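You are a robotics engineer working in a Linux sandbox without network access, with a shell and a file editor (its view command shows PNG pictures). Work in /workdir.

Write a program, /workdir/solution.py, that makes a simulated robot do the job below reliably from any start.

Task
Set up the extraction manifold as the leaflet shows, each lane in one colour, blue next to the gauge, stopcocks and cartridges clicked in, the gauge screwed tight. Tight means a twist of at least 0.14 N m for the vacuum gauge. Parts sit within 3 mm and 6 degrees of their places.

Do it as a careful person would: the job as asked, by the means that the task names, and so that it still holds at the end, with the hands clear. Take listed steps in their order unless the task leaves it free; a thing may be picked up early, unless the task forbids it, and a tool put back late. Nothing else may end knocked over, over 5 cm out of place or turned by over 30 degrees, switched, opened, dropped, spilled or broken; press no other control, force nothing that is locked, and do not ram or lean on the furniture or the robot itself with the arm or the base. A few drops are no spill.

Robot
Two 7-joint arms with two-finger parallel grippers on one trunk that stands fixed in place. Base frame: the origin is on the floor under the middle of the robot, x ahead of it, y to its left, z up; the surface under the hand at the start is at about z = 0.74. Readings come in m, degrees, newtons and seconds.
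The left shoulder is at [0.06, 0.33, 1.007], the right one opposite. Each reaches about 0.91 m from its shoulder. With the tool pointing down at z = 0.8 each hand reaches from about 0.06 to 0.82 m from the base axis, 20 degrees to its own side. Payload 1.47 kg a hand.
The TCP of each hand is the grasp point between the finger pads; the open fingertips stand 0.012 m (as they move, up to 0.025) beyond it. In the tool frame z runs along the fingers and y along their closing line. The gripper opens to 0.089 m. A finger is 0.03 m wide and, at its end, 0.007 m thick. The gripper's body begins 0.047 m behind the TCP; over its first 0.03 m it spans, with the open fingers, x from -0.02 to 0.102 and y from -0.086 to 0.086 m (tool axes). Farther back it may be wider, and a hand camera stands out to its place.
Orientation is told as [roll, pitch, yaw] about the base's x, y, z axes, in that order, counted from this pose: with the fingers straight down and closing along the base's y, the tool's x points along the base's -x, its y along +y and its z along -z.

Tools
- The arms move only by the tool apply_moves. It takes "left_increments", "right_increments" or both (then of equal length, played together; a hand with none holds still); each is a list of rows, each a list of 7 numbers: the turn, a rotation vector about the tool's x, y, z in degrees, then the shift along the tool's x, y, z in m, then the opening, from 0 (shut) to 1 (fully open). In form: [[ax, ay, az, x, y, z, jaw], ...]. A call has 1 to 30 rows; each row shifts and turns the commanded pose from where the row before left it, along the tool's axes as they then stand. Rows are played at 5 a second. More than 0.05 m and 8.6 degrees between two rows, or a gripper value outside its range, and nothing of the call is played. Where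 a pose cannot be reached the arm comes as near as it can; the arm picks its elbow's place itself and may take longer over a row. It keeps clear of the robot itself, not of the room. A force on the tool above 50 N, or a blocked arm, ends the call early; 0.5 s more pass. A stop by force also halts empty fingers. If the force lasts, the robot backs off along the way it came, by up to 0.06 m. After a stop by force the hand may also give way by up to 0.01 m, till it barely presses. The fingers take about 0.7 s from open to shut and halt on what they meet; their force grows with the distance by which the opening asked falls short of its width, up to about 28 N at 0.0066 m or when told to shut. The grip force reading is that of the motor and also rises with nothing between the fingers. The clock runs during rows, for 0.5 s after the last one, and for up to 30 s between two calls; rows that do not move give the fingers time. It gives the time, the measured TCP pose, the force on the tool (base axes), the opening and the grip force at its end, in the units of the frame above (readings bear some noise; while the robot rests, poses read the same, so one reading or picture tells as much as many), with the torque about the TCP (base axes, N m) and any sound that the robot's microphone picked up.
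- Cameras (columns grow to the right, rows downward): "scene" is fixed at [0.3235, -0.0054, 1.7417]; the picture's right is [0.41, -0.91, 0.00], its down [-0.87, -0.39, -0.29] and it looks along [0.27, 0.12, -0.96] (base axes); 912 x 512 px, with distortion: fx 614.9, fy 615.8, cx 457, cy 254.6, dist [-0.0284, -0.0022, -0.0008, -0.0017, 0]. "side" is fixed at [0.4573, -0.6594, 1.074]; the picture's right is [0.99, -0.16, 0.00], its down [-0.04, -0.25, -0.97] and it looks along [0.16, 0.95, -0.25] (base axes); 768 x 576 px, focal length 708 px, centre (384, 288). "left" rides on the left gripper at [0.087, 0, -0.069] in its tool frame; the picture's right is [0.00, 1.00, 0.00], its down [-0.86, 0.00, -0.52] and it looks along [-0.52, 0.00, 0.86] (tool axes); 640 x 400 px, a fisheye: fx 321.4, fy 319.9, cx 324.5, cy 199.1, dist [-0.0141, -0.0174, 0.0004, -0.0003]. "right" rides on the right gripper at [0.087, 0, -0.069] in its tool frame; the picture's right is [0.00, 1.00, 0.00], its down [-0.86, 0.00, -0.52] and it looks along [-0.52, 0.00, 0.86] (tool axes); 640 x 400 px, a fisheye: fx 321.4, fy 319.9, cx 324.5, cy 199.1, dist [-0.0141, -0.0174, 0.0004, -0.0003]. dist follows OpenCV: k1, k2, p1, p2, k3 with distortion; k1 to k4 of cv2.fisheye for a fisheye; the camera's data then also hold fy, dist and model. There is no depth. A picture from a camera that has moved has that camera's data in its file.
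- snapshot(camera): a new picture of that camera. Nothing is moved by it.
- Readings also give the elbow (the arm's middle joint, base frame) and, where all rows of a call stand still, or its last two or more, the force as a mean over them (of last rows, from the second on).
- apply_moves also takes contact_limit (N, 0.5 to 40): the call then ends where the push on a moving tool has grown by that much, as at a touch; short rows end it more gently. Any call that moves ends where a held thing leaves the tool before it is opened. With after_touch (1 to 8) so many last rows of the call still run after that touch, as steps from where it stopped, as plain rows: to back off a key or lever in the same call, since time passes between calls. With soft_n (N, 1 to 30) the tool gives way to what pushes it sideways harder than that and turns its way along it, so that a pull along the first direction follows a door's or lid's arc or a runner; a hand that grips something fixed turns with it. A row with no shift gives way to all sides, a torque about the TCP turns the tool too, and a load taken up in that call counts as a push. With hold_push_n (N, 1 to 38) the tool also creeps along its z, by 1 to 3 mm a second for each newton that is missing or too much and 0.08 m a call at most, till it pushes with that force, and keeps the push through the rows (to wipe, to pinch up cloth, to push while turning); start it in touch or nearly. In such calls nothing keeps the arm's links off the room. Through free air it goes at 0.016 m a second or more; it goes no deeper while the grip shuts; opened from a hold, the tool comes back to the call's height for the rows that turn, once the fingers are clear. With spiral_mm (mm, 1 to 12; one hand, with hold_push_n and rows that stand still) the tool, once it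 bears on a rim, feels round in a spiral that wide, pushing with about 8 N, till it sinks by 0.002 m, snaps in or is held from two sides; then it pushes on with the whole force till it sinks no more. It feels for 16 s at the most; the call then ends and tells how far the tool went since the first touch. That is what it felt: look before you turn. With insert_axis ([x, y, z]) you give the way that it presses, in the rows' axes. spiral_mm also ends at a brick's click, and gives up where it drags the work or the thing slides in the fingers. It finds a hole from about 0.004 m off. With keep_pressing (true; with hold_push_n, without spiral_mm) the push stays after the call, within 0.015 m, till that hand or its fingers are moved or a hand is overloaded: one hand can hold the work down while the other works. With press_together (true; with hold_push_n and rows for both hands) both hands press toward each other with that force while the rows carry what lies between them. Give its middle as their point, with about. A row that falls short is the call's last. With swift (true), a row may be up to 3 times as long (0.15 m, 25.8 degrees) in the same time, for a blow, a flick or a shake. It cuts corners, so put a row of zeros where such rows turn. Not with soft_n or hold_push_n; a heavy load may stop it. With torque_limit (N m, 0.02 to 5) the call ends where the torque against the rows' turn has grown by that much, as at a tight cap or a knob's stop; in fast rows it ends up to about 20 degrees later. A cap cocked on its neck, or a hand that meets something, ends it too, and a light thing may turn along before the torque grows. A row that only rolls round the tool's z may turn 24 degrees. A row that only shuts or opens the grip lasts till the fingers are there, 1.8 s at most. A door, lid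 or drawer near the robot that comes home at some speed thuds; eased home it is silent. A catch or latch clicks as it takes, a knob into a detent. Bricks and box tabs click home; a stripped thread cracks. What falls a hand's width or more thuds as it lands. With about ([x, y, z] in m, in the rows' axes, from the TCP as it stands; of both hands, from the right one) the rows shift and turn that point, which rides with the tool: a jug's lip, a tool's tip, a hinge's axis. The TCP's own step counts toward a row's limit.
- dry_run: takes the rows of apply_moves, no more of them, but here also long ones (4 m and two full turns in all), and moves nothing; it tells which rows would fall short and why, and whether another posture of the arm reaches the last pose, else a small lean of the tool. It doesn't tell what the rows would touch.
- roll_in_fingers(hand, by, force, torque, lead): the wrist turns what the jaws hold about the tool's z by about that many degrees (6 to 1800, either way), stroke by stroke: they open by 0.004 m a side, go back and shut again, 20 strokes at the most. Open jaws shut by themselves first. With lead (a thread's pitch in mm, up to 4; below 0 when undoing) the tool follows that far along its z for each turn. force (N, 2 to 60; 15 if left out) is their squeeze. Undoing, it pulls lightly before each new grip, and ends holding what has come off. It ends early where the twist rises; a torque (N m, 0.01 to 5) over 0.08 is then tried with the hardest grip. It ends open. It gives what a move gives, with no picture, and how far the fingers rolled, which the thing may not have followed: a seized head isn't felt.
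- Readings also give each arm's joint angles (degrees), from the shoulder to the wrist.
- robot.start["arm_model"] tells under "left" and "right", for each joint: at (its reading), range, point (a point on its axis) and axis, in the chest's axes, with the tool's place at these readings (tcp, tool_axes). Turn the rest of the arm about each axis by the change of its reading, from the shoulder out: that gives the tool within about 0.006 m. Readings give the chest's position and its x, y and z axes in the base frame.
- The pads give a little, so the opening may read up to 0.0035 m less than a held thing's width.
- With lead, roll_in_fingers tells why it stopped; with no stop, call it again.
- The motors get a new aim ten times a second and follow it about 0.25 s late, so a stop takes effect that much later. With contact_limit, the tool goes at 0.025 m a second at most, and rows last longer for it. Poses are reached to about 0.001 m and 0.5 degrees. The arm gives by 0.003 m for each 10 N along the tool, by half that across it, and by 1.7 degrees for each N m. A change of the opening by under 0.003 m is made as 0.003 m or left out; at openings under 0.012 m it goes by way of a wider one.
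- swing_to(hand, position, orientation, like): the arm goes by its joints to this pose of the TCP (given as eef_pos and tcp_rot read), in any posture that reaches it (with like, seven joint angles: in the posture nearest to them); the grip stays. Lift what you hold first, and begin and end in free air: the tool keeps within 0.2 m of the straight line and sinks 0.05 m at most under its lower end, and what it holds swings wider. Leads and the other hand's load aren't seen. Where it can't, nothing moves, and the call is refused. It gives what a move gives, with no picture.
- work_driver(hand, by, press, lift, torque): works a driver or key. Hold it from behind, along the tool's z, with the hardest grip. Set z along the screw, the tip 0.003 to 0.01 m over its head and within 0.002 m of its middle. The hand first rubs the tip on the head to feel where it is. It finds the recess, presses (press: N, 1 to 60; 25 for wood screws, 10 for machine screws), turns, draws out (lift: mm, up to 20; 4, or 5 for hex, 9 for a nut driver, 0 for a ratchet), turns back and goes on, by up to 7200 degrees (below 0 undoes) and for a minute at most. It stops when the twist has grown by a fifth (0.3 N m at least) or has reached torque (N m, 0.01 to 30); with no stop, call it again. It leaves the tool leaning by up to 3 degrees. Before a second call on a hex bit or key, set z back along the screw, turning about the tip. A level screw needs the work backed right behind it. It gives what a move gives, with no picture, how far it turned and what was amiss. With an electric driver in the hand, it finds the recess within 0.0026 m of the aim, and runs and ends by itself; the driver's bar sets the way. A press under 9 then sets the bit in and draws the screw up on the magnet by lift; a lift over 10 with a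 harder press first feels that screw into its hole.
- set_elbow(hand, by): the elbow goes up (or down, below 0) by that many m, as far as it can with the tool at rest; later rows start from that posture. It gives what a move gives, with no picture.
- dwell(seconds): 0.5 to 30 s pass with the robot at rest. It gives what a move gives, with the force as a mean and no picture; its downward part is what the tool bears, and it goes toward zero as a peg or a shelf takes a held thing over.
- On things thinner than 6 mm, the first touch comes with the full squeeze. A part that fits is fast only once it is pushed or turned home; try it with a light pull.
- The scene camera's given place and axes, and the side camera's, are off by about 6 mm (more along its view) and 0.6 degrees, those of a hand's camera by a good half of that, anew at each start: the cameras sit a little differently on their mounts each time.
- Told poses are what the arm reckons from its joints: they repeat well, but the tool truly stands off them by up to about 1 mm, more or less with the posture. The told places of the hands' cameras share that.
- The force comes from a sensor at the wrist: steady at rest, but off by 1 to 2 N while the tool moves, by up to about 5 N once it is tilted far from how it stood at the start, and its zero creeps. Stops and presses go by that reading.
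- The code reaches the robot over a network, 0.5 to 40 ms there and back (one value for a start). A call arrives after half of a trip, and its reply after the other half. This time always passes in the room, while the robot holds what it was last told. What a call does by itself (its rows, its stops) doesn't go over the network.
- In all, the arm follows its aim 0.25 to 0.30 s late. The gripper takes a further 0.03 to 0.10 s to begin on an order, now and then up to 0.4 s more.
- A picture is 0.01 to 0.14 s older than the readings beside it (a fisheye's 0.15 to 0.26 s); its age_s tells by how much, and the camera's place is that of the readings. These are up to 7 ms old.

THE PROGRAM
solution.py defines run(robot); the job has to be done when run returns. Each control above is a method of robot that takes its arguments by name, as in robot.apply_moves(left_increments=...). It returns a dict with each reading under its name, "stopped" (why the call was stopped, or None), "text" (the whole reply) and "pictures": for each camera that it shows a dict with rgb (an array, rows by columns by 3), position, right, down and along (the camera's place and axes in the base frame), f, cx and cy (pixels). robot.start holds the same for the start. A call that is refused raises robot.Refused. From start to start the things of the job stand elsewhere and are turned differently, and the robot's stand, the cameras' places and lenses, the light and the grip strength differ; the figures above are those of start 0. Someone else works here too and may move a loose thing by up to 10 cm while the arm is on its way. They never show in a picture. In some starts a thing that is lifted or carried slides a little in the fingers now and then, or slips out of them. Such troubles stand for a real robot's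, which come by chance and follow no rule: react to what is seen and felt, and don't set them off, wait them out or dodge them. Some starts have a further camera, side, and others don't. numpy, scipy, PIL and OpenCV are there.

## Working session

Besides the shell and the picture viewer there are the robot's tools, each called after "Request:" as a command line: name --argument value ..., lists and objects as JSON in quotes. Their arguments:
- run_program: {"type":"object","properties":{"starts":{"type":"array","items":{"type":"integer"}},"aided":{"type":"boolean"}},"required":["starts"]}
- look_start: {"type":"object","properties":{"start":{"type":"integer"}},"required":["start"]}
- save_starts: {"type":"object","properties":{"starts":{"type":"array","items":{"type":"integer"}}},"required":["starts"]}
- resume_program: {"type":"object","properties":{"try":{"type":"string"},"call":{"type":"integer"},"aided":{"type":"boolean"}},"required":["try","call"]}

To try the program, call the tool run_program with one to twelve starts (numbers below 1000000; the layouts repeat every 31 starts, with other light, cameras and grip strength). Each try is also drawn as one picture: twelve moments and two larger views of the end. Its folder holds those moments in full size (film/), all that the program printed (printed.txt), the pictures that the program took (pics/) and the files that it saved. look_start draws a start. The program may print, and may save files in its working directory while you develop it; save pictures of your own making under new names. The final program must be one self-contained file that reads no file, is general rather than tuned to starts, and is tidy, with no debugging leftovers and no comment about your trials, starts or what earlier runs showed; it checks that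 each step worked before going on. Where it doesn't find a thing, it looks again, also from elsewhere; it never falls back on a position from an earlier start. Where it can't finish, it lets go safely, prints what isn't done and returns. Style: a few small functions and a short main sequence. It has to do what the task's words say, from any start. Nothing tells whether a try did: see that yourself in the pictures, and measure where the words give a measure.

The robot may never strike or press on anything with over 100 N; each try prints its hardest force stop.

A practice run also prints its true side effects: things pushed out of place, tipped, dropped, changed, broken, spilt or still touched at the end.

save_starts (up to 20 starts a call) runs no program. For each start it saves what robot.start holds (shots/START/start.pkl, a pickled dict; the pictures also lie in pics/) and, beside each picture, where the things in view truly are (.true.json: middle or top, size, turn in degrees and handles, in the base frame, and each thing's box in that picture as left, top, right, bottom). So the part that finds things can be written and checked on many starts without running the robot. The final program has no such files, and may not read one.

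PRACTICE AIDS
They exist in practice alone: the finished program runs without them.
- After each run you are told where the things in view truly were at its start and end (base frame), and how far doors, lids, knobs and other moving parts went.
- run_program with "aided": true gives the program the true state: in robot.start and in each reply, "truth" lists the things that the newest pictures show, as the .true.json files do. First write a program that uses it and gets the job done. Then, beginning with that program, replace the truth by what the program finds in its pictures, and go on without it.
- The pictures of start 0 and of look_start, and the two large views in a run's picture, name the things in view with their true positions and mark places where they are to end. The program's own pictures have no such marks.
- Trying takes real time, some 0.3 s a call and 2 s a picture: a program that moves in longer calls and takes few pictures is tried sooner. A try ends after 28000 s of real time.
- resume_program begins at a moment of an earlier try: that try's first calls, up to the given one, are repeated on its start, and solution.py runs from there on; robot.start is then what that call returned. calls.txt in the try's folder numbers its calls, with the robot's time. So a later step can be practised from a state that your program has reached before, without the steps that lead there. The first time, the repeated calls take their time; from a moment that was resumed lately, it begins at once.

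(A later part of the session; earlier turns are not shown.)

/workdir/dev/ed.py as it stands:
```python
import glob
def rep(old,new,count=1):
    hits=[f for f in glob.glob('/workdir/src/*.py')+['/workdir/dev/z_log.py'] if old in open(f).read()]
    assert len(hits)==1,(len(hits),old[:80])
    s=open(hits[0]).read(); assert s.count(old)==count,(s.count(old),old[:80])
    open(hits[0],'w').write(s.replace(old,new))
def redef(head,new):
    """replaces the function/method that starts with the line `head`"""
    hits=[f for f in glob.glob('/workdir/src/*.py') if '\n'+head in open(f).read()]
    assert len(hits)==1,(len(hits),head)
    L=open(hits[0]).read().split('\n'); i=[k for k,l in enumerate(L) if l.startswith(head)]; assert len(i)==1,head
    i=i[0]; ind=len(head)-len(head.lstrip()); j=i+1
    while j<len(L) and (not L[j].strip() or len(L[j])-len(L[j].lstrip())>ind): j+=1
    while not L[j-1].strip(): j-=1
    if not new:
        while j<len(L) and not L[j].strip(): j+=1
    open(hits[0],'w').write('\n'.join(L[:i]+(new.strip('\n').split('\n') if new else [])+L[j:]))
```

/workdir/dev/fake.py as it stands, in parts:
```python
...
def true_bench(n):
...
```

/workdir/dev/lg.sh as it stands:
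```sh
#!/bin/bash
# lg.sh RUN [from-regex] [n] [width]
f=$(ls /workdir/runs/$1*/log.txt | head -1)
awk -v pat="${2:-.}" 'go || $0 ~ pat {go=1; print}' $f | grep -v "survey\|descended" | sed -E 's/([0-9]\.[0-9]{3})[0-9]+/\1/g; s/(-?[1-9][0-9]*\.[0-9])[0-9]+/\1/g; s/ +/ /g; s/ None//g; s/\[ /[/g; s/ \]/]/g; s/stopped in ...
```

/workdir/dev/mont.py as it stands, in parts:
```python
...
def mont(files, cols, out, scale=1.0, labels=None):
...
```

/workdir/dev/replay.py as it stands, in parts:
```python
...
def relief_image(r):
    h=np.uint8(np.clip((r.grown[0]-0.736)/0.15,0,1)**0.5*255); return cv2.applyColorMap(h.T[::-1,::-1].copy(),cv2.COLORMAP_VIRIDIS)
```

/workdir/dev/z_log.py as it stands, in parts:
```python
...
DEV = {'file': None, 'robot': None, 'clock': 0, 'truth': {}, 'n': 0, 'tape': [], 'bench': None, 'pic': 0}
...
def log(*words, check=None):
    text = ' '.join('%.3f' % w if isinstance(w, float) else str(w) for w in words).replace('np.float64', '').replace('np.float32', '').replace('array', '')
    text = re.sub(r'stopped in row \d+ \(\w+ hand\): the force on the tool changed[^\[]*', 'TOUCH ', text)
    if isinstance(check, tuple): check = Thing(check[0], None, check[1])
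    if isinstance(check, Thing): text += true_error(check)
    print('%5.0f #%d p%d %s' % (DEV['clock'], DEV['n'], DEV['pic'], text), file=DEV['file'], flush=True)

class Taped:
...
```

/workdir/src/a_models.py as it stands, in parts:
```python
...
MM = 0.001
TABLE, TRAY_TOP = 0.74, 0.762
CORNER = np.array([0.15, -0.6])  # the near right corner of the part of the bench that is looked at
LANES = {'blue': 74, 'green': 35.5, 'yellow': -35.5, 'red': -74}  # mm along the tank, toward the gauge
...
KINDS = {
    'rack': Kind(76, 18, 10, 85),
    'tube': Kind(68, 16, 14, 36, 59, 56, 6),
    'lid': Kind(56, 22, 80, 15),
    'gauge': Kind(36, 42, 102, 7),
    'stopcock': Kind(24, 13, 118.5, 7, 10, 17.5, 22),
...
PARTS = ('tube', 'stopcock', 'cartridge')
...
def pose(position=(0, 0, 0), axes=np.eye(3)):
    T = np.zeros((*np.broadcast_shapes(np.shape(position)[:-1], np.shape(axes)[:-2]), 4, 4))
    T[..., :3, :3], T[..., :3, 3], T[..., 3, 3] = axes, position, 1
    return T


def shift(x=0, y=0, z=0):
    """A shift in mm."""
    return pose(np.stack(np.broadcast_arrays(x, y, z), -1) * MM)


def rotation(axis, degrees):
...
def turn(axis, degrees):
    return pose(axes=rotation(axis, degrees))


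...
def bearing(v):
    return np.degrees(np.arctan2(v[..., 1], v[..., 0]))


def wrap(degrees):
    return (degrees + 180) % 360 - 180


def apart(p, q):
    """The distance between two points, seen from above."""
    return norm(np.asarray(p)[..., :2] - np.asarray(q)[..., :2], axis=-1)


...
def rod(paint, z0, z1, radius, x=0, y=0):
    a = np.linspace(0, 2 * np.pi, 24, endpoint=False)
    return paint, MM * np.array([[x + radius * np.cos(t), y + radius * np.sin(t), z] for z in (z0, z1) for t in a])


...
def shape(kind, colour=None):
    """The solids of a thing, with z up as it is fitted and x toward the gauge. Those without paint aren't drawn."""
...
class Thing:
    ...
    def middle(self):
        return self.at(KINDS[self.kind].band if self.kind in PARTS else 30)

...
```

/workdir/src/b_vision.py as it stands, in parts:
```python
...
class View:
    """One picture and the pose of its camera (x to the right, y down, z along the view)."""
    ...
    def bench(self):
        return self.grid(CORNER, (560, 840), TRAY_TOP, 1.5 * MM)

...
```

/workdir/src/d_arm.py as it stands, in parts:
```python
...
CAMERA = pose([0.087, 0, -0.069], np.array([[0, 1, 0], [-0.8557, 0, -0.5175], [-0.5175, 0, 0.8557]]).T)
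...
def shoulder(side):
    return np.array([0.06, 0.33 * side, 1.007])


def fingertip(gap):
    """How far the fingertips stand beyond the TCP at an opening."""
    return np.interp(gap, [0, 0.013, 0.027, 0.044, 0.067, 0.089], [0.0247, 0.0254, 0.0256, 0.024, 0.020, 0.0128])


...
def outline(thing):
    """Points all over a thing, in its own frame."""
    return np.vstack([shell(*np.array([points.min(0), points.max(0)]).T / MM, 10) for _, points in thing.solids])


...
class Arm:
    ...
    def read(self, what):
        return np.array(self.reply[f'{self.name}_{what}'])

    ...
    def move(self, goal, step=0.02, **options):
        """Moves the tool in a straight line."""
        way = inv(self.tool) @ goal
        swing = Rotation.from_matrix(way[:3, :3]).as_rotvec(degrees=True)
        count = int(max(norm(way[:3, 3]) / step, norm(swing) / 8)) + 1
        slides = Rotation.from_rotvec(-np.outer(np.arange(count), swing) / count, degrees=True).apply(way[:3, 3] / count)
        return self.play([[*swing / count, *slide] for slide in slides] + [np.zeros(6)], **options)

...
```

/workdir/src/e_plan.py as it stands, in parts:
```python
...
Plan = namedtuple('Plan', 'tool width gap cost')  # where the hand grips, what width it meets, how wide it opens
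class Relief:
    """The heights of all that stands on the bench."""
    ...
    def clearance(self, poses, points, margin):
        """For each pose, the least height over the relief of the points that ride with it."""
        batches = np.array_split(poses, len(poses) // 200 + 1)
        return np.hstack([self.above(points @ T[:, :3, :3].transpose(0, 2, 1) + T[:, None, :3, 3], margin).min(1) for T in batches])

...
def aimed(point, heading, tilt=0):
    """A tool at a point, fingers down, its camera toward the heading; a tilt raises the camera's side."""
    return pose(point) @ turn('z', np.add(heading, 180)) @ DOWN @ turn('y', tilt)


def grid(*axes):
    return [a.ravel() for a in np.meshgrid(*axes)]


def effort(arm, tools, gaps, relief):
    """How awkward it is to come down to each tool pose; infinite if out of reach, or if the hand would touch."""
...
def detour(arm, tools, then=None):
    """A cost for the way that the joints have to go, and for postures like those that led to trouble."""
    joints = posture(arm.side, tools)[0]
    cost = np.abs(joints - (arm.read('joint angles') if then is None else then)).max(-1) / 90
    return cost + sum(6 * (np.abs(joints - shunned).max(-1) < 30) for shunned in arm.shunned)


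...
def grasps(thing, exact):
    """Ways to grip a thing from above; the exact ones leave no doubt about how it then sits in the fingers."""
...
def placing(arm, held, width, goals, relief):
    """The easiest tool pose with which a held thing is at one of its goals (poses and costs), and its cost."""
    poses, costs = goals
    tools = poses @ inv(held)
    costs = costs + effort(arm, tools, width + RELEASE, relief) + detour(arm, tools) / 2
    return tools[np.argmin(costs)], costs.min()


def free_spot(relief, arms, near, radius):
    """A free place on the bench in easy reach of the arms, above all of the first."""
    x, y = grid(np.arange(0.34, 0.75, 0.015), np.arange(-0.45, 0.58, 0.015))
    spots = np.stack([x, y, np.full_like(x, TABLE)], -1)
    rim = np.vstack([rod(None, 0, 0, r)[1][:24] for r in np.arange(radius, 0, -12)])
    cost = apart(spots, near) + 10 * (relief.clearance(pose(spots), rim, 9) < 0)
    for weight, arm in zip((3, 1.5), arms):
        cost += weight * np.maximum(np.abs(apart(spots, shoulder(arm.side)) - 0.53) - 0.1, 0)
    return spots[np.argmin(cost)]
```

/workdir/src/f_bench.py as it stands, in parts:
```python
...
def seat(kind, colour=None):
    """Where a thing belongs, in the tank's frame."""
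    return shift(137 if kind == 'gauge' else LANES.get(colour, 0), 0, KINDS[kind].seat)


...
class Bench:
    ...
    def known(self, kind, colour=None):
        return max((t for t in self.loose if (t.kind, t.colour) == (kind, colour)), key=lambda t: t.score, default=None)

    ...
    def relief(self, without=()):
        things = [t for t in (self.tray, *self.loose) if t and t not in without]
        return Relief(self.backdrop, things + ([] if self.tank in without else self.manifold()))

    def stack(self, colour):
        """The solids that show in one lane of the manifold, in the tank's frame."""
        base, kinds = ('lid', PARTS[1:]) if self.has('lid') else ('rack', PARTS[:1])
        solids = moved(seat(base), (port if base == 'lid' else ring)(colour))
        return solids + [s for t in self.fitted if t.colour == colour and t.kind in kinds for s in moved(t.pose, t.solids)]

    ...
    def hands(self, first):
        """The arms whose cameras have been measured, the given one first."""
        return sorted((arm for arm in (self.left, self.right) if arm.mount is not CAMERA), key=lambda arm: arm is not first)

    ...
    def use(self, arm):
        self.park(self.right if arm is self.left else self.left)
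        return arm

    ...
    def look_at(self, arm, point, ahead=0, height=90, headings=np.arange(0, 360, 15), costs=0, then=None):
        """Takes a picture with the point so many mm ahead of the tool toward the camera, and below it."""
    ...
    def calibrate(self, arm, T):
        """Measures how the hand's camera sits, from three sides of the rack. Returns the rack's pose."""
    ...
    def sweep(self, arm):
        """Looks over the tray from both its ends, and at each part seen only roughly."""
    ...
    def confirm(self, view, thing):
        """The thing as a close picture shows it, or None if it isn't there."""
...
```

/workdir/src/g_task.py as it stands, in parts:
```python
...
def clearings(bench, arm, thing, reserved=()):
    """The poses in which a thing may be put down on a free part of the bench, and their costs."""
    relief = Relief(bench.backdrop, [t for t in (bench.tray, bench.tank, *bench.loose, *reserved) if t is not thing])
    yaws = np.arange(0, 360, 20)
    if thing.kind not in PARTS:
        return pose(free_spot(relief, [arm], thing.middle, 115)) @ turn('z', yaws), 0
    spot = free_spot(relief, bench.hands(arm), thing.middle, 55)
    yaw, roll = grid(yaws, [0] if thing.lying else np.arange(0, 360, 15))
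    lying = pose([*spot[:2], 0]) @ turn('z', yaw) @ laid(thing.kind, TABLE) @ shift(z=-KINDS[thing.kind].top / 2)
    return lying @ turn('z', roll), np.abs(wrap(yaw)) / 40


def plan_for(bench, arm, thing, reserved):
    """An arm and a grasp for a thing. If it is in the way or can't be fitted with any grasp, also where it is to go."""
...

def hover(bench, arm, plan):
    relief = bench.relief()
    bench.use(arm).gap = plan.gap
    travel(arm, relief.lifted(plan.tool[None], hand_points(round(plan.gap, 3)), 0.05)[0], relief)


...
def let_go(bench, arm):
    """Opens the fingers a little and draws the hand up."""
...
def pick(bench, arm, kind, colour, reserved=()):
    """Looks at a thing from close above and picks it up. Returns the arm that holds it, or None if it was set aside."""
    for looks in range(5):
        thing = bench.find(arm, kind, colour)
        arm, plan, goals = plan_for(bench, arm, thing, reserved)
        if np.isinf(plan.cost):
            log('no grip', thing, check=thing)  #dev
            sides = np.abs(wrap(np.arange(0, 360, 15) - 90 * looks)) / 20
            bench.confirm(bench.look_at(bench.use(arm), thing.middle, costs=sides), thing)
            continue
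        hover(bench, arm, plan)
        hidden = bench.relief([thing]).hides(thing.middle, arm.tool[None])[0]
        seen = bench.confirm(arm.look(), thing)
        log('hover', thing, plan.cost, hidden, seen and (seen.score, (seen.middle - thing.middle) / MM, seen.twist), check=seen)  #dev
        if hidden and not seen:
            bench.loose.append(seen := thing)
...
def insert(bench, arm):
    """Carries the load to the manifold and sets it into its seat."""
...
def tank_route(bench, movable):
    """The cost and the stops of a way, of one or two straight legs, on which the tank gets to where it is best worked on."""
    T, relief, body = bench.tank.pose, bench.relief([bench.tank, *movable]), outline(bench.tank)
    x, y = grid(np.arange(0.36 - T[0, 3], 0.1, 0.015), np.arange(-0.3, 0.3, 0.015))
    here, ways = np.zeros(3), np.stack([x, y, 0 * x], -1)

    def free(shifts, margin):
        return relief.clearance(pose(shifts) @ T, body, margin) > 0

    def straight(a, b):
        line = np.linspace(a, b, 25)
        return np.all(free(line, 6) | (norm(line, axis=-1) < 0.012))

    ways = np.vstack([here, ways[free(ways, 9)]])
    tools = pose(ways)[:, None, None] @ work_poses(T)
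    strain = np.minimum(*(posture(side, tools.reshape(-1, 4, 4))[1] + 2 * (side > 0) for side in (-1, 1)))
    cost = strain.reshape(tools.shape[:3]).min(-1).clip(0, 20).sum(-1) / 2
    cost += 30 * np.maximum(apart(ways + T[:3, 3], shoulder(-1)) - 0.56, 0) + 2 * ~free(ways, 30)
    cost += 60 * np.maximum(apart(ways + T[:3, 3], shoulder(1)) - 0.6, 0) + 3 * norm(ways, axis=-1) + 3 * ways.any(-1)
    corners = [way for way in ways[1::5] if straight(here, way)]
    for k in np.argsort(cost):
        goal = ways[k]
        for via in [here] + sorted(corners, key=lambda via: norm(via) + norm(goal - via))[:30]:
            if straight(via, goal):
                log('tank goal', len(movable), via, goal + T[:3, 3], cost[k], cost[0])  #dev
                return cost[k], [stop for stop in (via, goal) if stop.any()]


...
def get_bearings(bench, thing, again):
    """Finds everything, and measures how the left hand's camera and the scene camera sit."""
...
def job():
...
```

View /workdir/view/a.png

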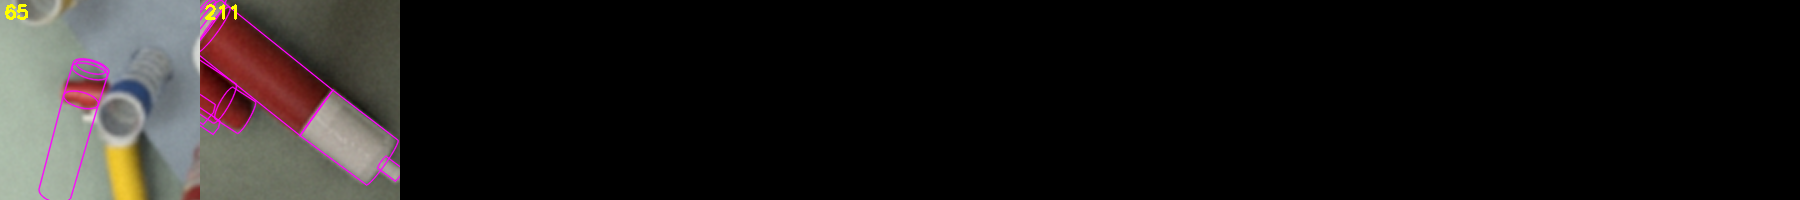

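```bash
cd /workdir && python3 - <<'E'
import sys; sys.path.insert(0,'dev')
from ed import *
redef('def free_spot(','''
def free_spot(relief, arms, near, radius):
    """A free place on the bench, with room for the hand, in easy reach of the arms, above all of the first."""
    x, y = grid(np.arange(0.34, 0.75, 0.015), np.arange(-0.45, 0.58, 0.015))
    spots = np.stack([x, y, np.full_like(x, TABLE)], -1)
    cost = apart(spots, near)
    for weight, height, reach in ((10, 0, radius), (1, 55, 115)):
        disc = np.vstack([rod(None, height, height, r)[1][:24] for r in np.arange(reach, 0, -12)])
        cost += weight * (relief.clearance(pose(spots), disc, 9) < 0)
    for weight, arm in zip((3, 1.5), arms):
        cost += weight * np.maximum(np.abs(apart(spots, shoulder(arm.side)) - 0.53) - 0.1, 0)
    return spots[np.argmin(cost)]
''')
rep("""    return lying @ turn('z', roll), np.abs(wrap(yaw)) / 40
""","""    regrasp = np.min([effort(hand, aimed(spot + [0, 0, 0.026], yaw), 0.03, relief) for hand in bench.hands(arm)], 0)
    return lying @ turn('z', roll), np.abs(wrap(yaw)) / 60 + regrasp
""")
rep("""    def free(shifts, margin):
        return relief.clearance(pose(shifts) @ T, body, margin) > 0
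""","""    def free(shifts, margin):
        return relief.clearance(pose(shifts) @ T, body, margin) > 0

    def crowding(shifts):
        parts = Relief(bench.backdrop, [t for t in bench.loose if t.kind in PARTS[1:]])
        return sum(parts.clearance(pose(shifts) @ T, body * [1, 1, 0], margin) < 0 for margin in (36, 48, 60, 72))
""")
rep("""0) + 2 * ~free(ways, 30)
""","""0) + 2 * ~free(ways, 30) + 2 * crowding(ways)
""")
E
cd dev; cat > u15.py <<'E'
from fake import *
for n in ([int(a) for a in sys.argv[1:]] or range(31)):
    b=true_bench(n); b.loose=[t for t in b.loose if t.kind!='rack']; b.fitted=[Thing('rack',None,seat('rack'))]
    b.left.mount=b.right.mount=CAMERA.copy(); t0=time.time()
    lid=[t for t in b.loose if t.kind=='lid']; cs,rs=zip(*(tank_route(b,m) for m in ([],lid,lid+[t for t in b.loose if t.lying]))); k=np.argmin(np.add(cs,(0,4,12))); route=rs[k]
    if route: b.tank.pose=pose(route[-1])@b.tank.pose
    out=[]
    if k: b.loose=[t for t in b.loose if t.kind!='lid']
    for step,thing in job():
        if step is not fit or thing.kind=='rack': continue
        t=b.known(thing.kind,thing.colour); word=''
        if t:
            for _ in range(3):
                hand,plan,goals=plan_for(b,b.right if t.kind!='lid' else b.left,t,())
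                word+=('%s%s%.0f'%('L' if hand is b.left else '','a' if goals else '',plan.cost))
                if not goals or np.isinf(plan.cost): break
                held=inv(plan.tool)@t.pose; t.pose=placing(hand,held,plan.width,goals,b.relief([t]))[0]@held; word+='>'
            b.loose.remove(t)
        out.append(word or '-'); b.fitted.append(Thing(thing.kind,thing.colour,seat(thing.kind,thing.colour),0,thing.twist))
    print(n,np.round(cs),k,b.tank.pose[:2,3].round(2),round(bearing(b.tank.pose[:3,0])),*out[:4],'|',*out[4:6],'|',*out[6:10],'|',*out[10:],flush=True)
E
(python3 u15.py $(seq 0 15) > /tmp/a.txt &  python3 u15.py $(seq 16 30) > /tmp/b.txt; wait); cat /tmp/a.txt /tmp/b.txt
```

```text
0 [7. 7. 7.] 0 [0.36 0.  ] -73 3 2 1 3 | L1 0 | a13>4 3 6 5 | 2 1 1 1
1 [6. 6. 6.] 0 [0.36 0.01] -75 3 3 1 4 | L1 0 | 6 3 a8>6 4 | 1 2 2 1
2 [5. 5. 5.] 0 [0.36 0.05] -81 3 2 1 3 | L1 0 | La10>3 a14>5 4 4 | 2 1 1 1
3 [4. 4. 4.] 0 [ 0.47 -0.02] -108 4 2 1 3 | L8 0 | inf a7>L4 3 5 | 5 0 1 1
4 [5. 5. 5.] 0 [0.4  0.02] -90 3 2 1 3 | L0 0 | 1 a11>5 7 inf | 2 1 5 1
5 [7. 7. 7.] 0 [ 0.36 -0.01] -74 4 2 1 4 | L1 0 | 6 2 1 5 | a7>1 1 1 1
6 [5. 5. 5.] 0 [0.4  0.02] -90 3 2 1 3 | L1 0 | 5 a7>5 a6>4 1 | 5 1 1 2
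7 [5. 5. 5.] 0 [ 0.36 -0.05] 14 3 1 1 3 | L1 0 | a9>4 a9>4 7 a5>4 | 1 0 1 0
8 [7. 7. 7.] 0 [0.42 0.1 ] 108 4 2 1 3 | L1 0 | 2 inf 1 6 | 2 1 a7>1 1
9 [5. 5. 5.] 0 [ 0.42 -0.  ] -97 3 2 1 3 | L1 0 | 6 La10>L3 1 a10>3 | a10>1 1 2 2
10 [5. 5. 5.] 0 [0.4  0.02] -90 3 2 1 3 | L1 0 | a9>3 a9>4 4 1 | a7>1 1 1 0
11 [4. 4. 4.] 0 [0.45 0.  ] -113 3 2 1 3 | L2 0 | 5 inf 5 1 | a9>1 0 1 3
12 [3. 3. 3.] 0 [0.47 0.09] 99 3 2 1 4 | L1 1 | 6 4 1 inf | 2 1 2 6
13 [5. 5. 5.] 0 [0.4  0.02] -90 3 2 1 3 | L1 0 | 2 La10>5 inf 1 | 7 1 1 3
14 [5. 5. 5.] 0 [0.42 0.07] -109 4 1 0 3 | L2 0 | 6 1 0 5 | 5 2 0 0
15 [5. 5. 5.] 0 [0.39 0.03] -88 3 1 1 4 | L1 0 | a10>3 a9>4 5 a5>3 | a5>1 0 1 3
16 [4. 4. 4.] 0 [0.48 0.02] -110 3 2 1 3 | L1 0 | 1 inf 5 4 | 2 0 1 1
17 [6. 6. 6.] 0 [0.36 0.01] 102 3 2 1 3 | L1 0 | a6>4 a9>4 6 4 | 2 1 1 1
18 [5. 5. 5.] 0 [0.4  0.05] -97 4 1 0 3 | L1 0 | 1 a7>6 a6>3 4 | a9>1 2 1 0
19 [5. 5. 5.] 0 [0.42 0.09] -102 4 1 1 3 | L1 0 | 1 a9>L3 5 a7>5 | a10>1 0 2 1
20 [1. 1. 1.] 0 [0.41 0.05] 72 3 3 1 4 | L0 1 | 2 3 1 1 | 1 1 3 1
21 [5. 5. 5.] 0 [0.42 0.  ] -95 3 2 1 3 | L1 0 | a9>3 a8>4 inf a9>3 | 2 1 1 1
22 [5. 5. 5.] 0 [0.4  0.02] 89 3 2 1 3 | L1 0 | 1 inf 1 5 | 2 1 1 1
23 [5. 5. 5.] 0 [0.4  0.01] 88 4 1 1 3 | L1 0 | inf a8>4 3 a6>3 | 4 0 0 1
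24 [5. 5. 5.] 0 [0.4  0.02] 90 3 2 1 3 | L0 0 | 6 a9>4 3 inf | 2 0 1 1
25 [7. 7. 7.] 0 [0.42 0.07] -66 3 2 1 3 | L1 0 | 5 2 5 4 | a10>1 1 1 2
26 [28.  6.  6.] 1 [0.36 0.01] -78 3 1 0 3 | - 0 | a8>3 a10>5 0 1 | 5 1 a9>1 2
27 [41.  5.  5.] 1 [0.4  0.01] -92 4 5 1 4 | - 0 | 5 La8>5 4 4 | 3 1 2 1
28 [3. 3. 3.] 0 [ 0.45 -0.03] -1 3 1 0 3 | L1 0 | 6 a6>4 1 1 | a11>1 1 0 1
29 [6. 6. 6.] 0 [0.36 0.  ] 104 3 1 1 3 | L1 0 | 1 2 1 5 | 1 1 a5>1 1
30 [5. 5. 5.] 0 [0.4 0.1] -103 3 1 0 3 | L2 0 | inf a14>L3 0 5 | a6>1 4 1 0
```

```bash
cd /workdir/dev && cat > u16.py <<'E'
from fake import *
ims=[];labs=[]
for n,c in ((3,'green'),(4,'red'),(8,'yellow'),(11,'yellow'),(12,'red'),(13,'blue'),(16,'yellow'),(21,'blue'),(22,'yellow'),(23,'green'),(24,'red'),(30,'green')):
    b=true_bench(n); t=b.known('stopcock',c); b.loose=[x for x in b.loose if x.kind in PARTS[1:]]
    im=relief_image(b.relief()); H,W=im.shape[:2]
    r=int(H-1-(t.middle[0]-CORNER[0])/Relief.CELL); cc=int(W-1-(t.middle[1]-CORNER[1])/Relief.CELL)
    im=cv2.copyMakeBorder(im,60,60,60,60,cv2.BORDER_CONSTANT)
    pic=b.robot.start['pictures']['scene']; v=View(pic,pose(pic['position'],np.array([pic['right'],pic['down'],pic['along']]).T))
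    top=cv2.remap(pic['rgb'][...,::-1],v.grid(t.middle[:2]-0.09,(240,240),0.75,0.75*MM),None,cv2.INTER_CUBIC).transpose(1,0,2)[::-1,::-1]
    ims+=[cv2.resize(im[r:r+120,cc:cc+120],(240,240),interpolation=cv2.INTER_NEAREST),top.copy()]; labs+=[f'{n} {t.middle[:2].round(2)}','']
mont(ims,8,'/workdir/view/a.png',1,labs)
E
python3 u16.py
```

```text
(no output)
```

View /workdir/view/a.png

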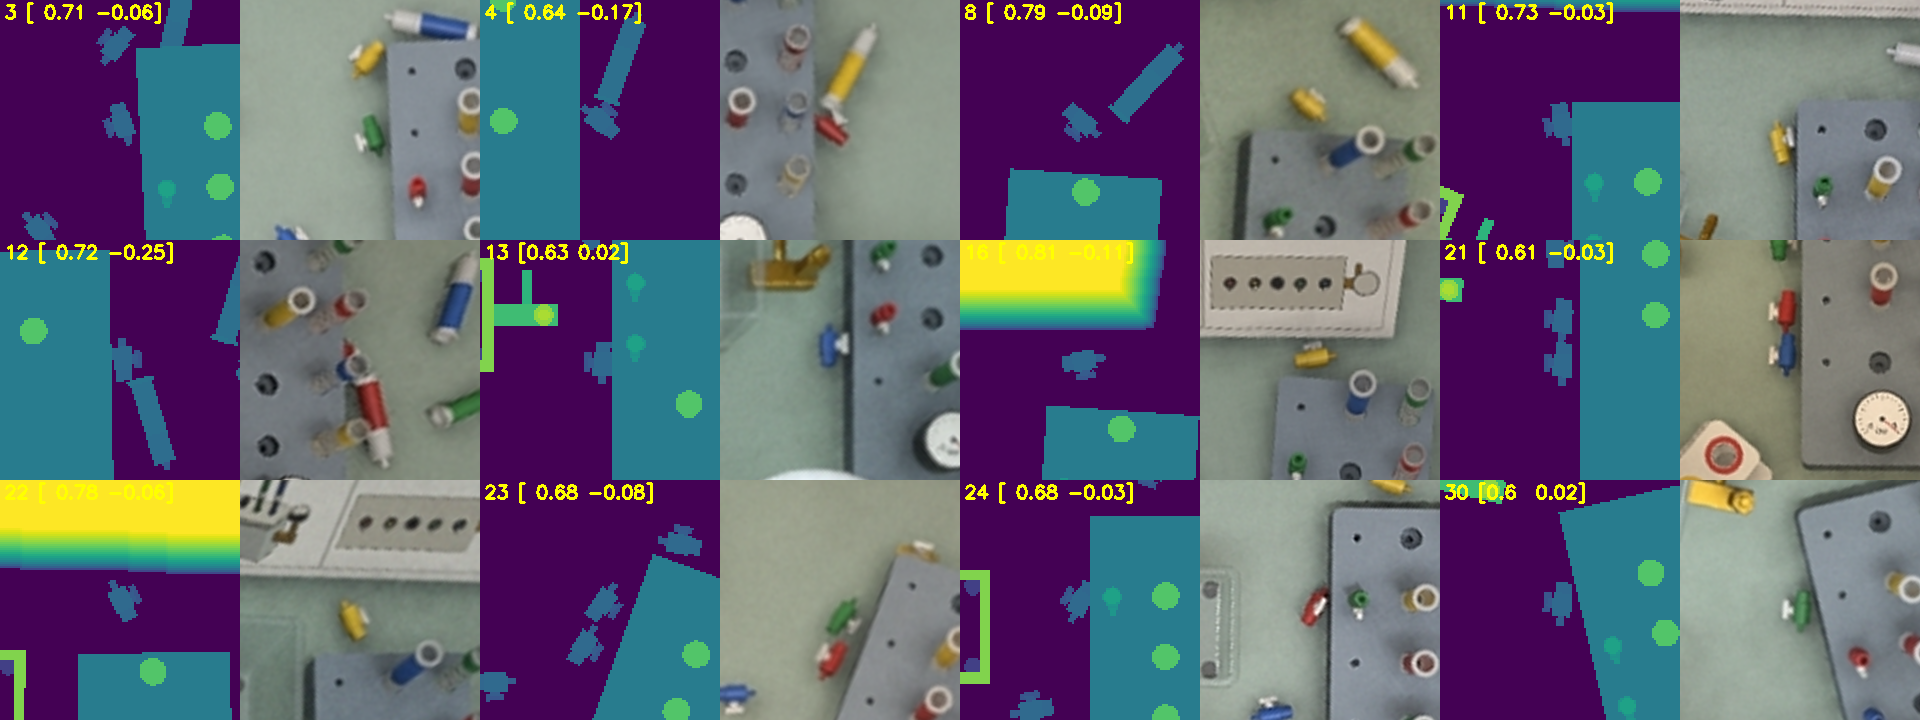

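```bash
cd /workdir && cat dev/build.py && python3 - <<'E'
import sys; sys.path.insert(0,'dev')
from ed import *
rep("""def hover(bench, arm, plan):""",'''def nudge(bench, arm, thing):
    """Presses lightly on a lying part with shut fingers, and draws it toward open ground."""
    relief, ways = bench.relief([thing]), 0.03 * rotation('z', np.arange(0, 360, 15))[:, :, 0]
    cramped = sum((relief.clearance(pose(ways * share) @ thing.pose, outline(thing), margin) < -2 * MM) / (1 + margin / 12)
                  for share in (0.3, 0.6, 1, 1.5) for margin in (0, 12, 24))
    way = ways[np.argmin(cramped + 30 * np.maximum(apart(thing.middle + ways, shoulder(arm.side)), 0.6))]
    heading, tilt, x, y = grid(np.arange(0, 360, 15), np.arange(-30, 41, 10), [-9, 0, 9], [-4, 0, 4])
    edge = np.where(tilt, 15 * np.sign(tilt), x)  # the part of the fingertips that touches
    tools = aimed(thing.middle + [0, 0, KINDS[thing.kind].width / 2 * MM], heading, tilt) @ shift(edge, y, -fingertip(0) / MM)
    costs = [effort(hand, tools, 0, relief) + effort(hand, pose(way) @ tools, 0, relief) + detour(hand, tools)
             + np.abs(tilt) / 5 + np.abs(y) / 4 + np.abs(x) / 9 for hand in bench.hands(arm)]
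    which, k = np.unravel_index(np.argmin(costs), np.shape(costs))
    log('nudge', thing, which, costs[which][k], way, heading[k], tilt[k], x[k], y[k], check=thing)  #dev
    if np.isfinite(costs[which][k]):
        arm = bench.hands(arm)[which]
        hover(bench, arm, Plan(tools[k], 0, 0, 0))
        arm.move(shift(z=12) @ tools[k], step=0.005, contact_limit=4)
        arm.move(shift(z=-3) @ tools[k], step=0.002, contact_limit=2.5)
        log('touched', (arm.tool - tools[k])[:3, 3] / MM, arm.read('ft_force'))  #dev
        arm.move(pose(way) @ arm.tool, step=0.002, hold_push_n=3)
        log('drawn', (arm.tool - tools[k])[:3, 3] / MM, arm.read('ft_force'), check=thing)  #dev
        thing.pose = pose(way / 2) @ thing.pose
        let_go(bench, arm)


def hover(bench, arm, plan):''')
rep("""            sides = np.abs(""","""            if looks and thing.lying:
                nudge(bench, arm, thing)
            sides = np.abs(""")
rep("    for looks in range(5):","    for looks in range(7):")
E
cat > dev/x_nudge.py <<'E'
def run(robot):
    DEV['file'] = open('log.txt', 'w'); robot = Taped(robot); bench = Bench(robot)
    try:
        get_bearings(bench, None, False)
        bench.calibrate(bench.use(bench.right), bench.known('rack').pose); bench.sweep(bench.right); arm = bench.right
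        for c in LANES:
            t = bench.known('stopcock', c)
            if t and t.lying:
                for k in range(2):
                    t = bench.confirm(bench.look_at(bench.use(arm), t.middle), t)
                    if not t: log('LOST', c); break
                    relief = bench.relief([t]); tools, widths, gaps, costs = map(np.array, zip(*grasps(t, True)))
                    tr = DEV['truth'][c + ' stopcock']
                    log('STATE', t, t.twist, 'direct', (costs + effort(arm, tools, gaps, relief)).min(), tr['centre'], tr['yaw'], tr['tilt'], bench.tray.pose[:2, 3], check=t)
                    if k == 0: nudge(bench, arm, t)
    except Exception: log('CRASH', traceback.format_exc()[-600:])
    finally: pickle.dump((dict(robot.start), DEV['tape']), open('tape.pkl', 'wb'))
E
python3 dev/build.py exp dev/x_nudge.py
```

```text
"""build.py [final | exp FILE | resume RUN CALL]"""
import glob,sys,re,pickle,zlib,base64
src=''.join(open(f).read() for f in sorted(glob.glob('/workdir/src/[a-y]_*.py')))
if 'final' in sys.argv: src=''.join(l for l in src.splitlines(True) if not l.rstrip().endswith('#dev'))
else:
    if 'exp' in sys.argv: src+='\n\n'+open(sys.argv[sys.argv.index('exp')+1]).read()
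    src+=open('/workdir/dev/z_log.py').read()
    if 'resume' in sys.argv:
        k=sys.argv.index('resume'); f=glob.glob(f'/workdir/runs/{sys.argv[k+1]}*/state_{sys.argv[k+2]}.pkl')[0]
        src+=f"\nDEV['state']={base64.b64encode(zlib.compress(open(f,'rb').read()))!r}\n"
open('/workdir/solution.py','w').write(src); compile(src,'solution.py','exec'); print(len(src.splitlines()),'lines')
1569 lines
```

```bash
cd /workdir && python3 - <<'E'
s=open('dev/x_nudge.py').read()
s=s.replace("DEV['file'] = open('log.txt', 'w'); robot = Taped(robot); bench","bench").replace("    finally: pickle.dump((dict(robot.start), DEV['tape']), open('tape.pkl', 'wb'))\n","")
open('dev/x_nudge.py','w').write(s)
E
python3 dev/build.py exp dev/x_nudge.py
```

```text
1568 lines
```

Request:
run_program --starts '[21,13]' --aided true

```text
start 21: the program ran to its end; ended at 133 s after 78 calls; force stops 0; side effects: none; picture: runs/019_start21/film.png
truly, at the start (base frame, m): manifold tank middle [0.671, 0.173, 0.795], turned -95.0 degrees; tube rack middle [0.467, 0.066, 0.778], turned 140.0 degrees; manifold lid middle [0.721, 0.397, 0.768], turned -22.0 degrees; red collection tube middle [0.688, -0.135, 0.78], turned 90.0 degrees; yellow collection tube middle [0.596, -0.135, 0.78], turned 90.0 degrees; green collection tube middle [0.734, -0.135, 0.78], turned 90.0 degrees; blue collection tube middle [0.642, -0.135, 0.78], turned 90.0 degrees; red stopcock middle [0.638, -0.022, 0.745], turned 86.0 degrees; red cartridge middle [0.642, -0.095, 0.781], turned 90.0 degrees; yellow stopcock middle [0.751, 0.008, 0.745], turned -16.0 degrees; yellow cartridge middle [0.688, -0.095, 0.781], turned 90.0 degrees; green stopcock middle [0.693, -0.023,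 0.745], turned -89.0 degrees; green cartridge middle [0.679, -0.207, 0.748], turned -160.0 degrees; blue stopcock middle [0.605, -0.022, 0.745], turned 87.0 degrees; blue cartridge middle [0.734, -0.095, 0.781], turned 90.0 degrees; vacuum gauge middle [0.546, -0.095, 0.78], turned -90.0 degrees
truly, at the end (base frame, m): manifold tank middle [0.671, 0.173, 0.795], turned -95.0 degrees; tube rack middle [0.467, 0.066, 0.778], turned 140.0 degrees; manifold lid middle [0.721, 0.397, 0.768], turned -22.0 degrees; red collection tube middle [0.688, -0.135, 0.78], turned 90.0 degrees; yellow collection tube middle [0.596, -0.135, 0.78], turned 90.0 degrees; green collection tube middle [0.734, -0.135, 0.78], turned 90.0 degrees; blue collection tube middle [0.642, -0.135, 0.78], turned 90.0 degrees; red stopcock middle [0.638, -0.018, 0.745], turned 86.0 degrees; red cartridge middle [0.642, -0.095, 0.781], turned 90.0 degrees; yellow stopcock middle [0.753, 0.008, 0.745], turned -15.0 degrees; yellow cartridge middle [0.688, -0.095, 0.781], turned 90.0 degrees; green stopcock middle [0.691, -0.027, 0.745], turned -88.0 degrees; green cartridge middle [0.679, -0.207, 0.748], turned -160.0 degrees; blue stopcock middle [0.602, -0.018, 0.745], turned 97.0 degrees; blue cartridge middle [0.734, -0.095, 0.781], turned 90.0 degrees; vacuum gauge middle [0.546, -0.095, 0.78], turned -90.0 degrees

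start 13: the program ran to its end; ended at 131 s after 74 calls; force stops 0; side effects: none; picture: runs/019_start13/film.png
truly, at the start (base frame, m): manifold tank middle [0.663, 0.177, 0.795], turned -90.0 degrees; tube rack middle [0.479, 0.17, 0.778], turned -163.0 degrees; manifold lid middle [0.568, 0.426, 0.768], turned 53.0 degrees; red collection tube middle [0.688, -0.085, 0.78], turned 90.0 degrees; yellow collection tube middle [0.596, -0.085, 0.78], turned 90.0 degrees; green collection tube middle [0.734, -0.085, 0.78], turned 90.0 degrees; blue collection tube middle [0.642, -0.085, 0.78], turned 90.0 degrees; red stopcock middle [0.638, -0.005, 0.77], turned -90.0 degrees; red cartridge middle [0.567, -0.157, 0.748], turned -25.0 degrees; yellow stopcock middle [0.729, 0.028, 0.745], turned -73.0 degrees; yellow cartridge middle [0.705, -0.163, 0.748], turned -160.0 degrees; green stopcock middle [0.684, -0.005, 0.77], turned -90.0 degrees; green cartridge middle [0.596, -0.045, 0.781], turned 90.0 degrees; blue stopcock middle [0.627, 0.023, 0.748], turned 89.0 degrees; blue cartridge middle [0.774, -0.115, 0.748], turned 153.0 degrees; vacuum gauge middle [0.546, -0.045, 0.78], turned -90.0 degrees
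truly, at the end (base frame, m): manifold tank middle [0.663, 0.177, 0.795], turned -90.0 degrees; tube rack middle [0.479, 0.17, 0.778], turned -163.0 degrees; manifold lid middle [0.568, 0.426, 0.768], turned 53.0 degrees; red collection tube middle [0.688, -0.085, 0.78], turned 90.0 degrees; yellow collection tube middle [0.596, -0.085, 0.78], turned 90.0 degrees; green collection tube middle [0.734, -0.085, 0.78], turned 90.0 degrees; blue collection tube middle [0.642, -0.085, 0.78], turned 90.0 degrees; red stopcock middle [0.638, -0.005, 0.77], turned -90.0 degrees; red cartridge middle [0.567, -0.157, 0.748], turned -25.0 degrees; yellow stopcock middle [0.724, 0.024, 0.745], turned -97.0 degrees; yellow cartridge middle [0.705, -0.163, 0.748], turned -160.0 degrees; green stopcock middle [0.684, -0.005, 0.77], turned -90.0 degrees; green cartridge middle [0.596, -0.045, 0.781], turned 90.0 degrees; blue stopcock middle [0.628, 0.023, 0.748], turned 90.0 degrees; blue cartridge middle [0.774, -0.115, 0.748], turned 153.0 degrees; vacuum gauge middle [0.546, -0.045, 0.78], turned -90.0 degrees
```

```bash
cd /workdir && for s in 21 13; do dev/lg.sh 019_start$s "STATE" 40 170; done
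```

```text
 58 #33 p11 STATE blue stopcock 80 direct inf [0.605, -0.022, 0.745] 87.0 90 [0.637 -0.095] [err [0.6 -1.3 0.9]]
 58 #33 p11 nudge blue stopcock 0 1.6 [-0.021 0.021 0.] 180 0 0 4 [err [0.6 -1.3 0.9]]
 66 #36 p11 touched [0.282 0.555 -0.8] [-0.3 -0.2 0.8]
 70 #37 p11 text: []
 70 #37 p11 drawn [-19.8 21.2 -13.6] [0.3 -1.2 3.3] [err [0.6 -3.3 0.9]]
 75 #42 p12 STATE blue stopcock 80 direct inf [0.602, -0.018, 0.745] 97.0 90 [0.637 -0.099] [err [0.9 -0.8 0.9]]
 77 #45 p13 STATE green stopcock 80 direct inf [0.693, -0.023, 0.745] -89.0 90 [0.637 -0.099] [err [1.2 0.5 0.9]]
 77 #45 p13 nudge green stopcock 0 4.4 [-0.008 0.029 0.] 150 0 0 -4 [err [1.2 0.5 0.9]]
 85 #48 p13 touched [0.255 0.723 -0.7] [-0.1 0.1 0.8]
 89 #49 p13 text: []
 89 #49 p13 drawn [-7.2 29.5 -2.] [0.3 0.5 2.5] [err [2.2 -13.5 -4.1]]
 94 #54 p14 STATE green stopcock 80 direct inf [0.691, -0.027, 0.745] -88.0 90 [0.638 -0.098] [err [0.6 -0.3 0.9]]
 97 #57 p15 STATE yellow stopcock 80 direct inf [0.751, 0.008, 0.745] -16.0 90 [0.638 -0.098] [err [-0.3 -0.6 0.9]]
 97 #57 p15 nudge yellow stopcock 0 5.0 [-0.026 0.015 0.] 45 20 0 0 [err [-0.3 -0.6 0.9]]
 105 #60 p15 touched [0.472 0.125 -0.641] [-0.3 0.6 0.7]
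 109 #61 p15 text: []
 109 #61 p15 drawn [-22.8 17.7 -10.4] [-0.4 -0.2 0.1] [err [-2.3 -0.6 0.9]]
 115 #66 p16 STATE yellow stopcock 80 direct inf [0.753, 0.008, 0.745] -15.0 90 [0.638 -0.098] [err [0.1 -0.6 0.9]]
 118 #69 p17 STATE red stopcock 80 direct inf [0.638, -0.022, 0.745] 86.0 90 [0.64 -0.097] [err [-1.1 -0.1 0.9]]
 118 #69 p17 nudge red stopcock 0 1.0 [-0.008 0.029 0.] 15 0 0 -4 [err [-1.1 -0.1 0.9]]
 125 #72 p17 touched [-0.088 0.183 -0.6] [-0.5 0. 0.9]
 129 #73 p17 text: []
 129 #73 p17 drawn [-6.5 28.4 -13.6] [0.3 -1.6 3.2] [err [-1.1 -4.1 0.9]]
 133 #78 p18 STATE red stopcock 80 direct inf [0.638, -0.018, 0.745] 86.0 90 [0.64 -0.097] [err [-1.2 -0.8 0.9]]
 133 #78 p18 END cpu 25.6
 58 #33 p11 STATE blue stopcock 280 direct inf [0.627, 0.023, 0.748] 89.0 90 [0.644 -0.046] [err [0.6 6.8 -2.1]]
 58 #33 p11 nudge blue stopcock 1 1.8 [-0.021 0.021 0.] 240 0 -9 0 [err [0.6 6.8 -2.1]]
 76 #43 p11 touched [-0.599 0.562 1.1] [0.1 -0.5 1.]
 79 #44 p11 text: []
 79 #44 p11 drawn [-21.3 20.3 -13.4] [-1.2 0.4 3.2] [err [-0.4 6.8 -2.1]]
 94 #54 p12 STATE blue stopcock 280 direct inf [0.628, 0.023, 0.748] 90.0 90 [0.642 -0.046] [err [0.6 6.5 -2.1]]
 100 #59 p13 STATE yellow stopcock 80 direct inf [0.729, 0.028, 0.745] -73.0 90 [0.637 -0.045] [err [0.9 0.4 0.9]]
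 100 #59 p13 nudge yellow stopcock 1 5.1 [0.008 0.029 0.] 345 10 0 0 [err [0.9 0.4 0.9]]
 116 #65 p13 touched [0.519 -0.206 -0.529] [0. 0.1 0.8]
 120 #66 p13 text: []
 120 #66 p13 drawn [10.0 28.6 -9.4] [0. 0. 0.1] [err [0.9 -11.6 -3.1]]
 131 #74 p14 STATE yellow stopcock 80 direct inf [0.724, 0.024, 0.745] -97.0 90 [0.637 -0.045] [err [-0.7 -0.3 0.9]]
 131 #74 p14 END cpu 21.2
```

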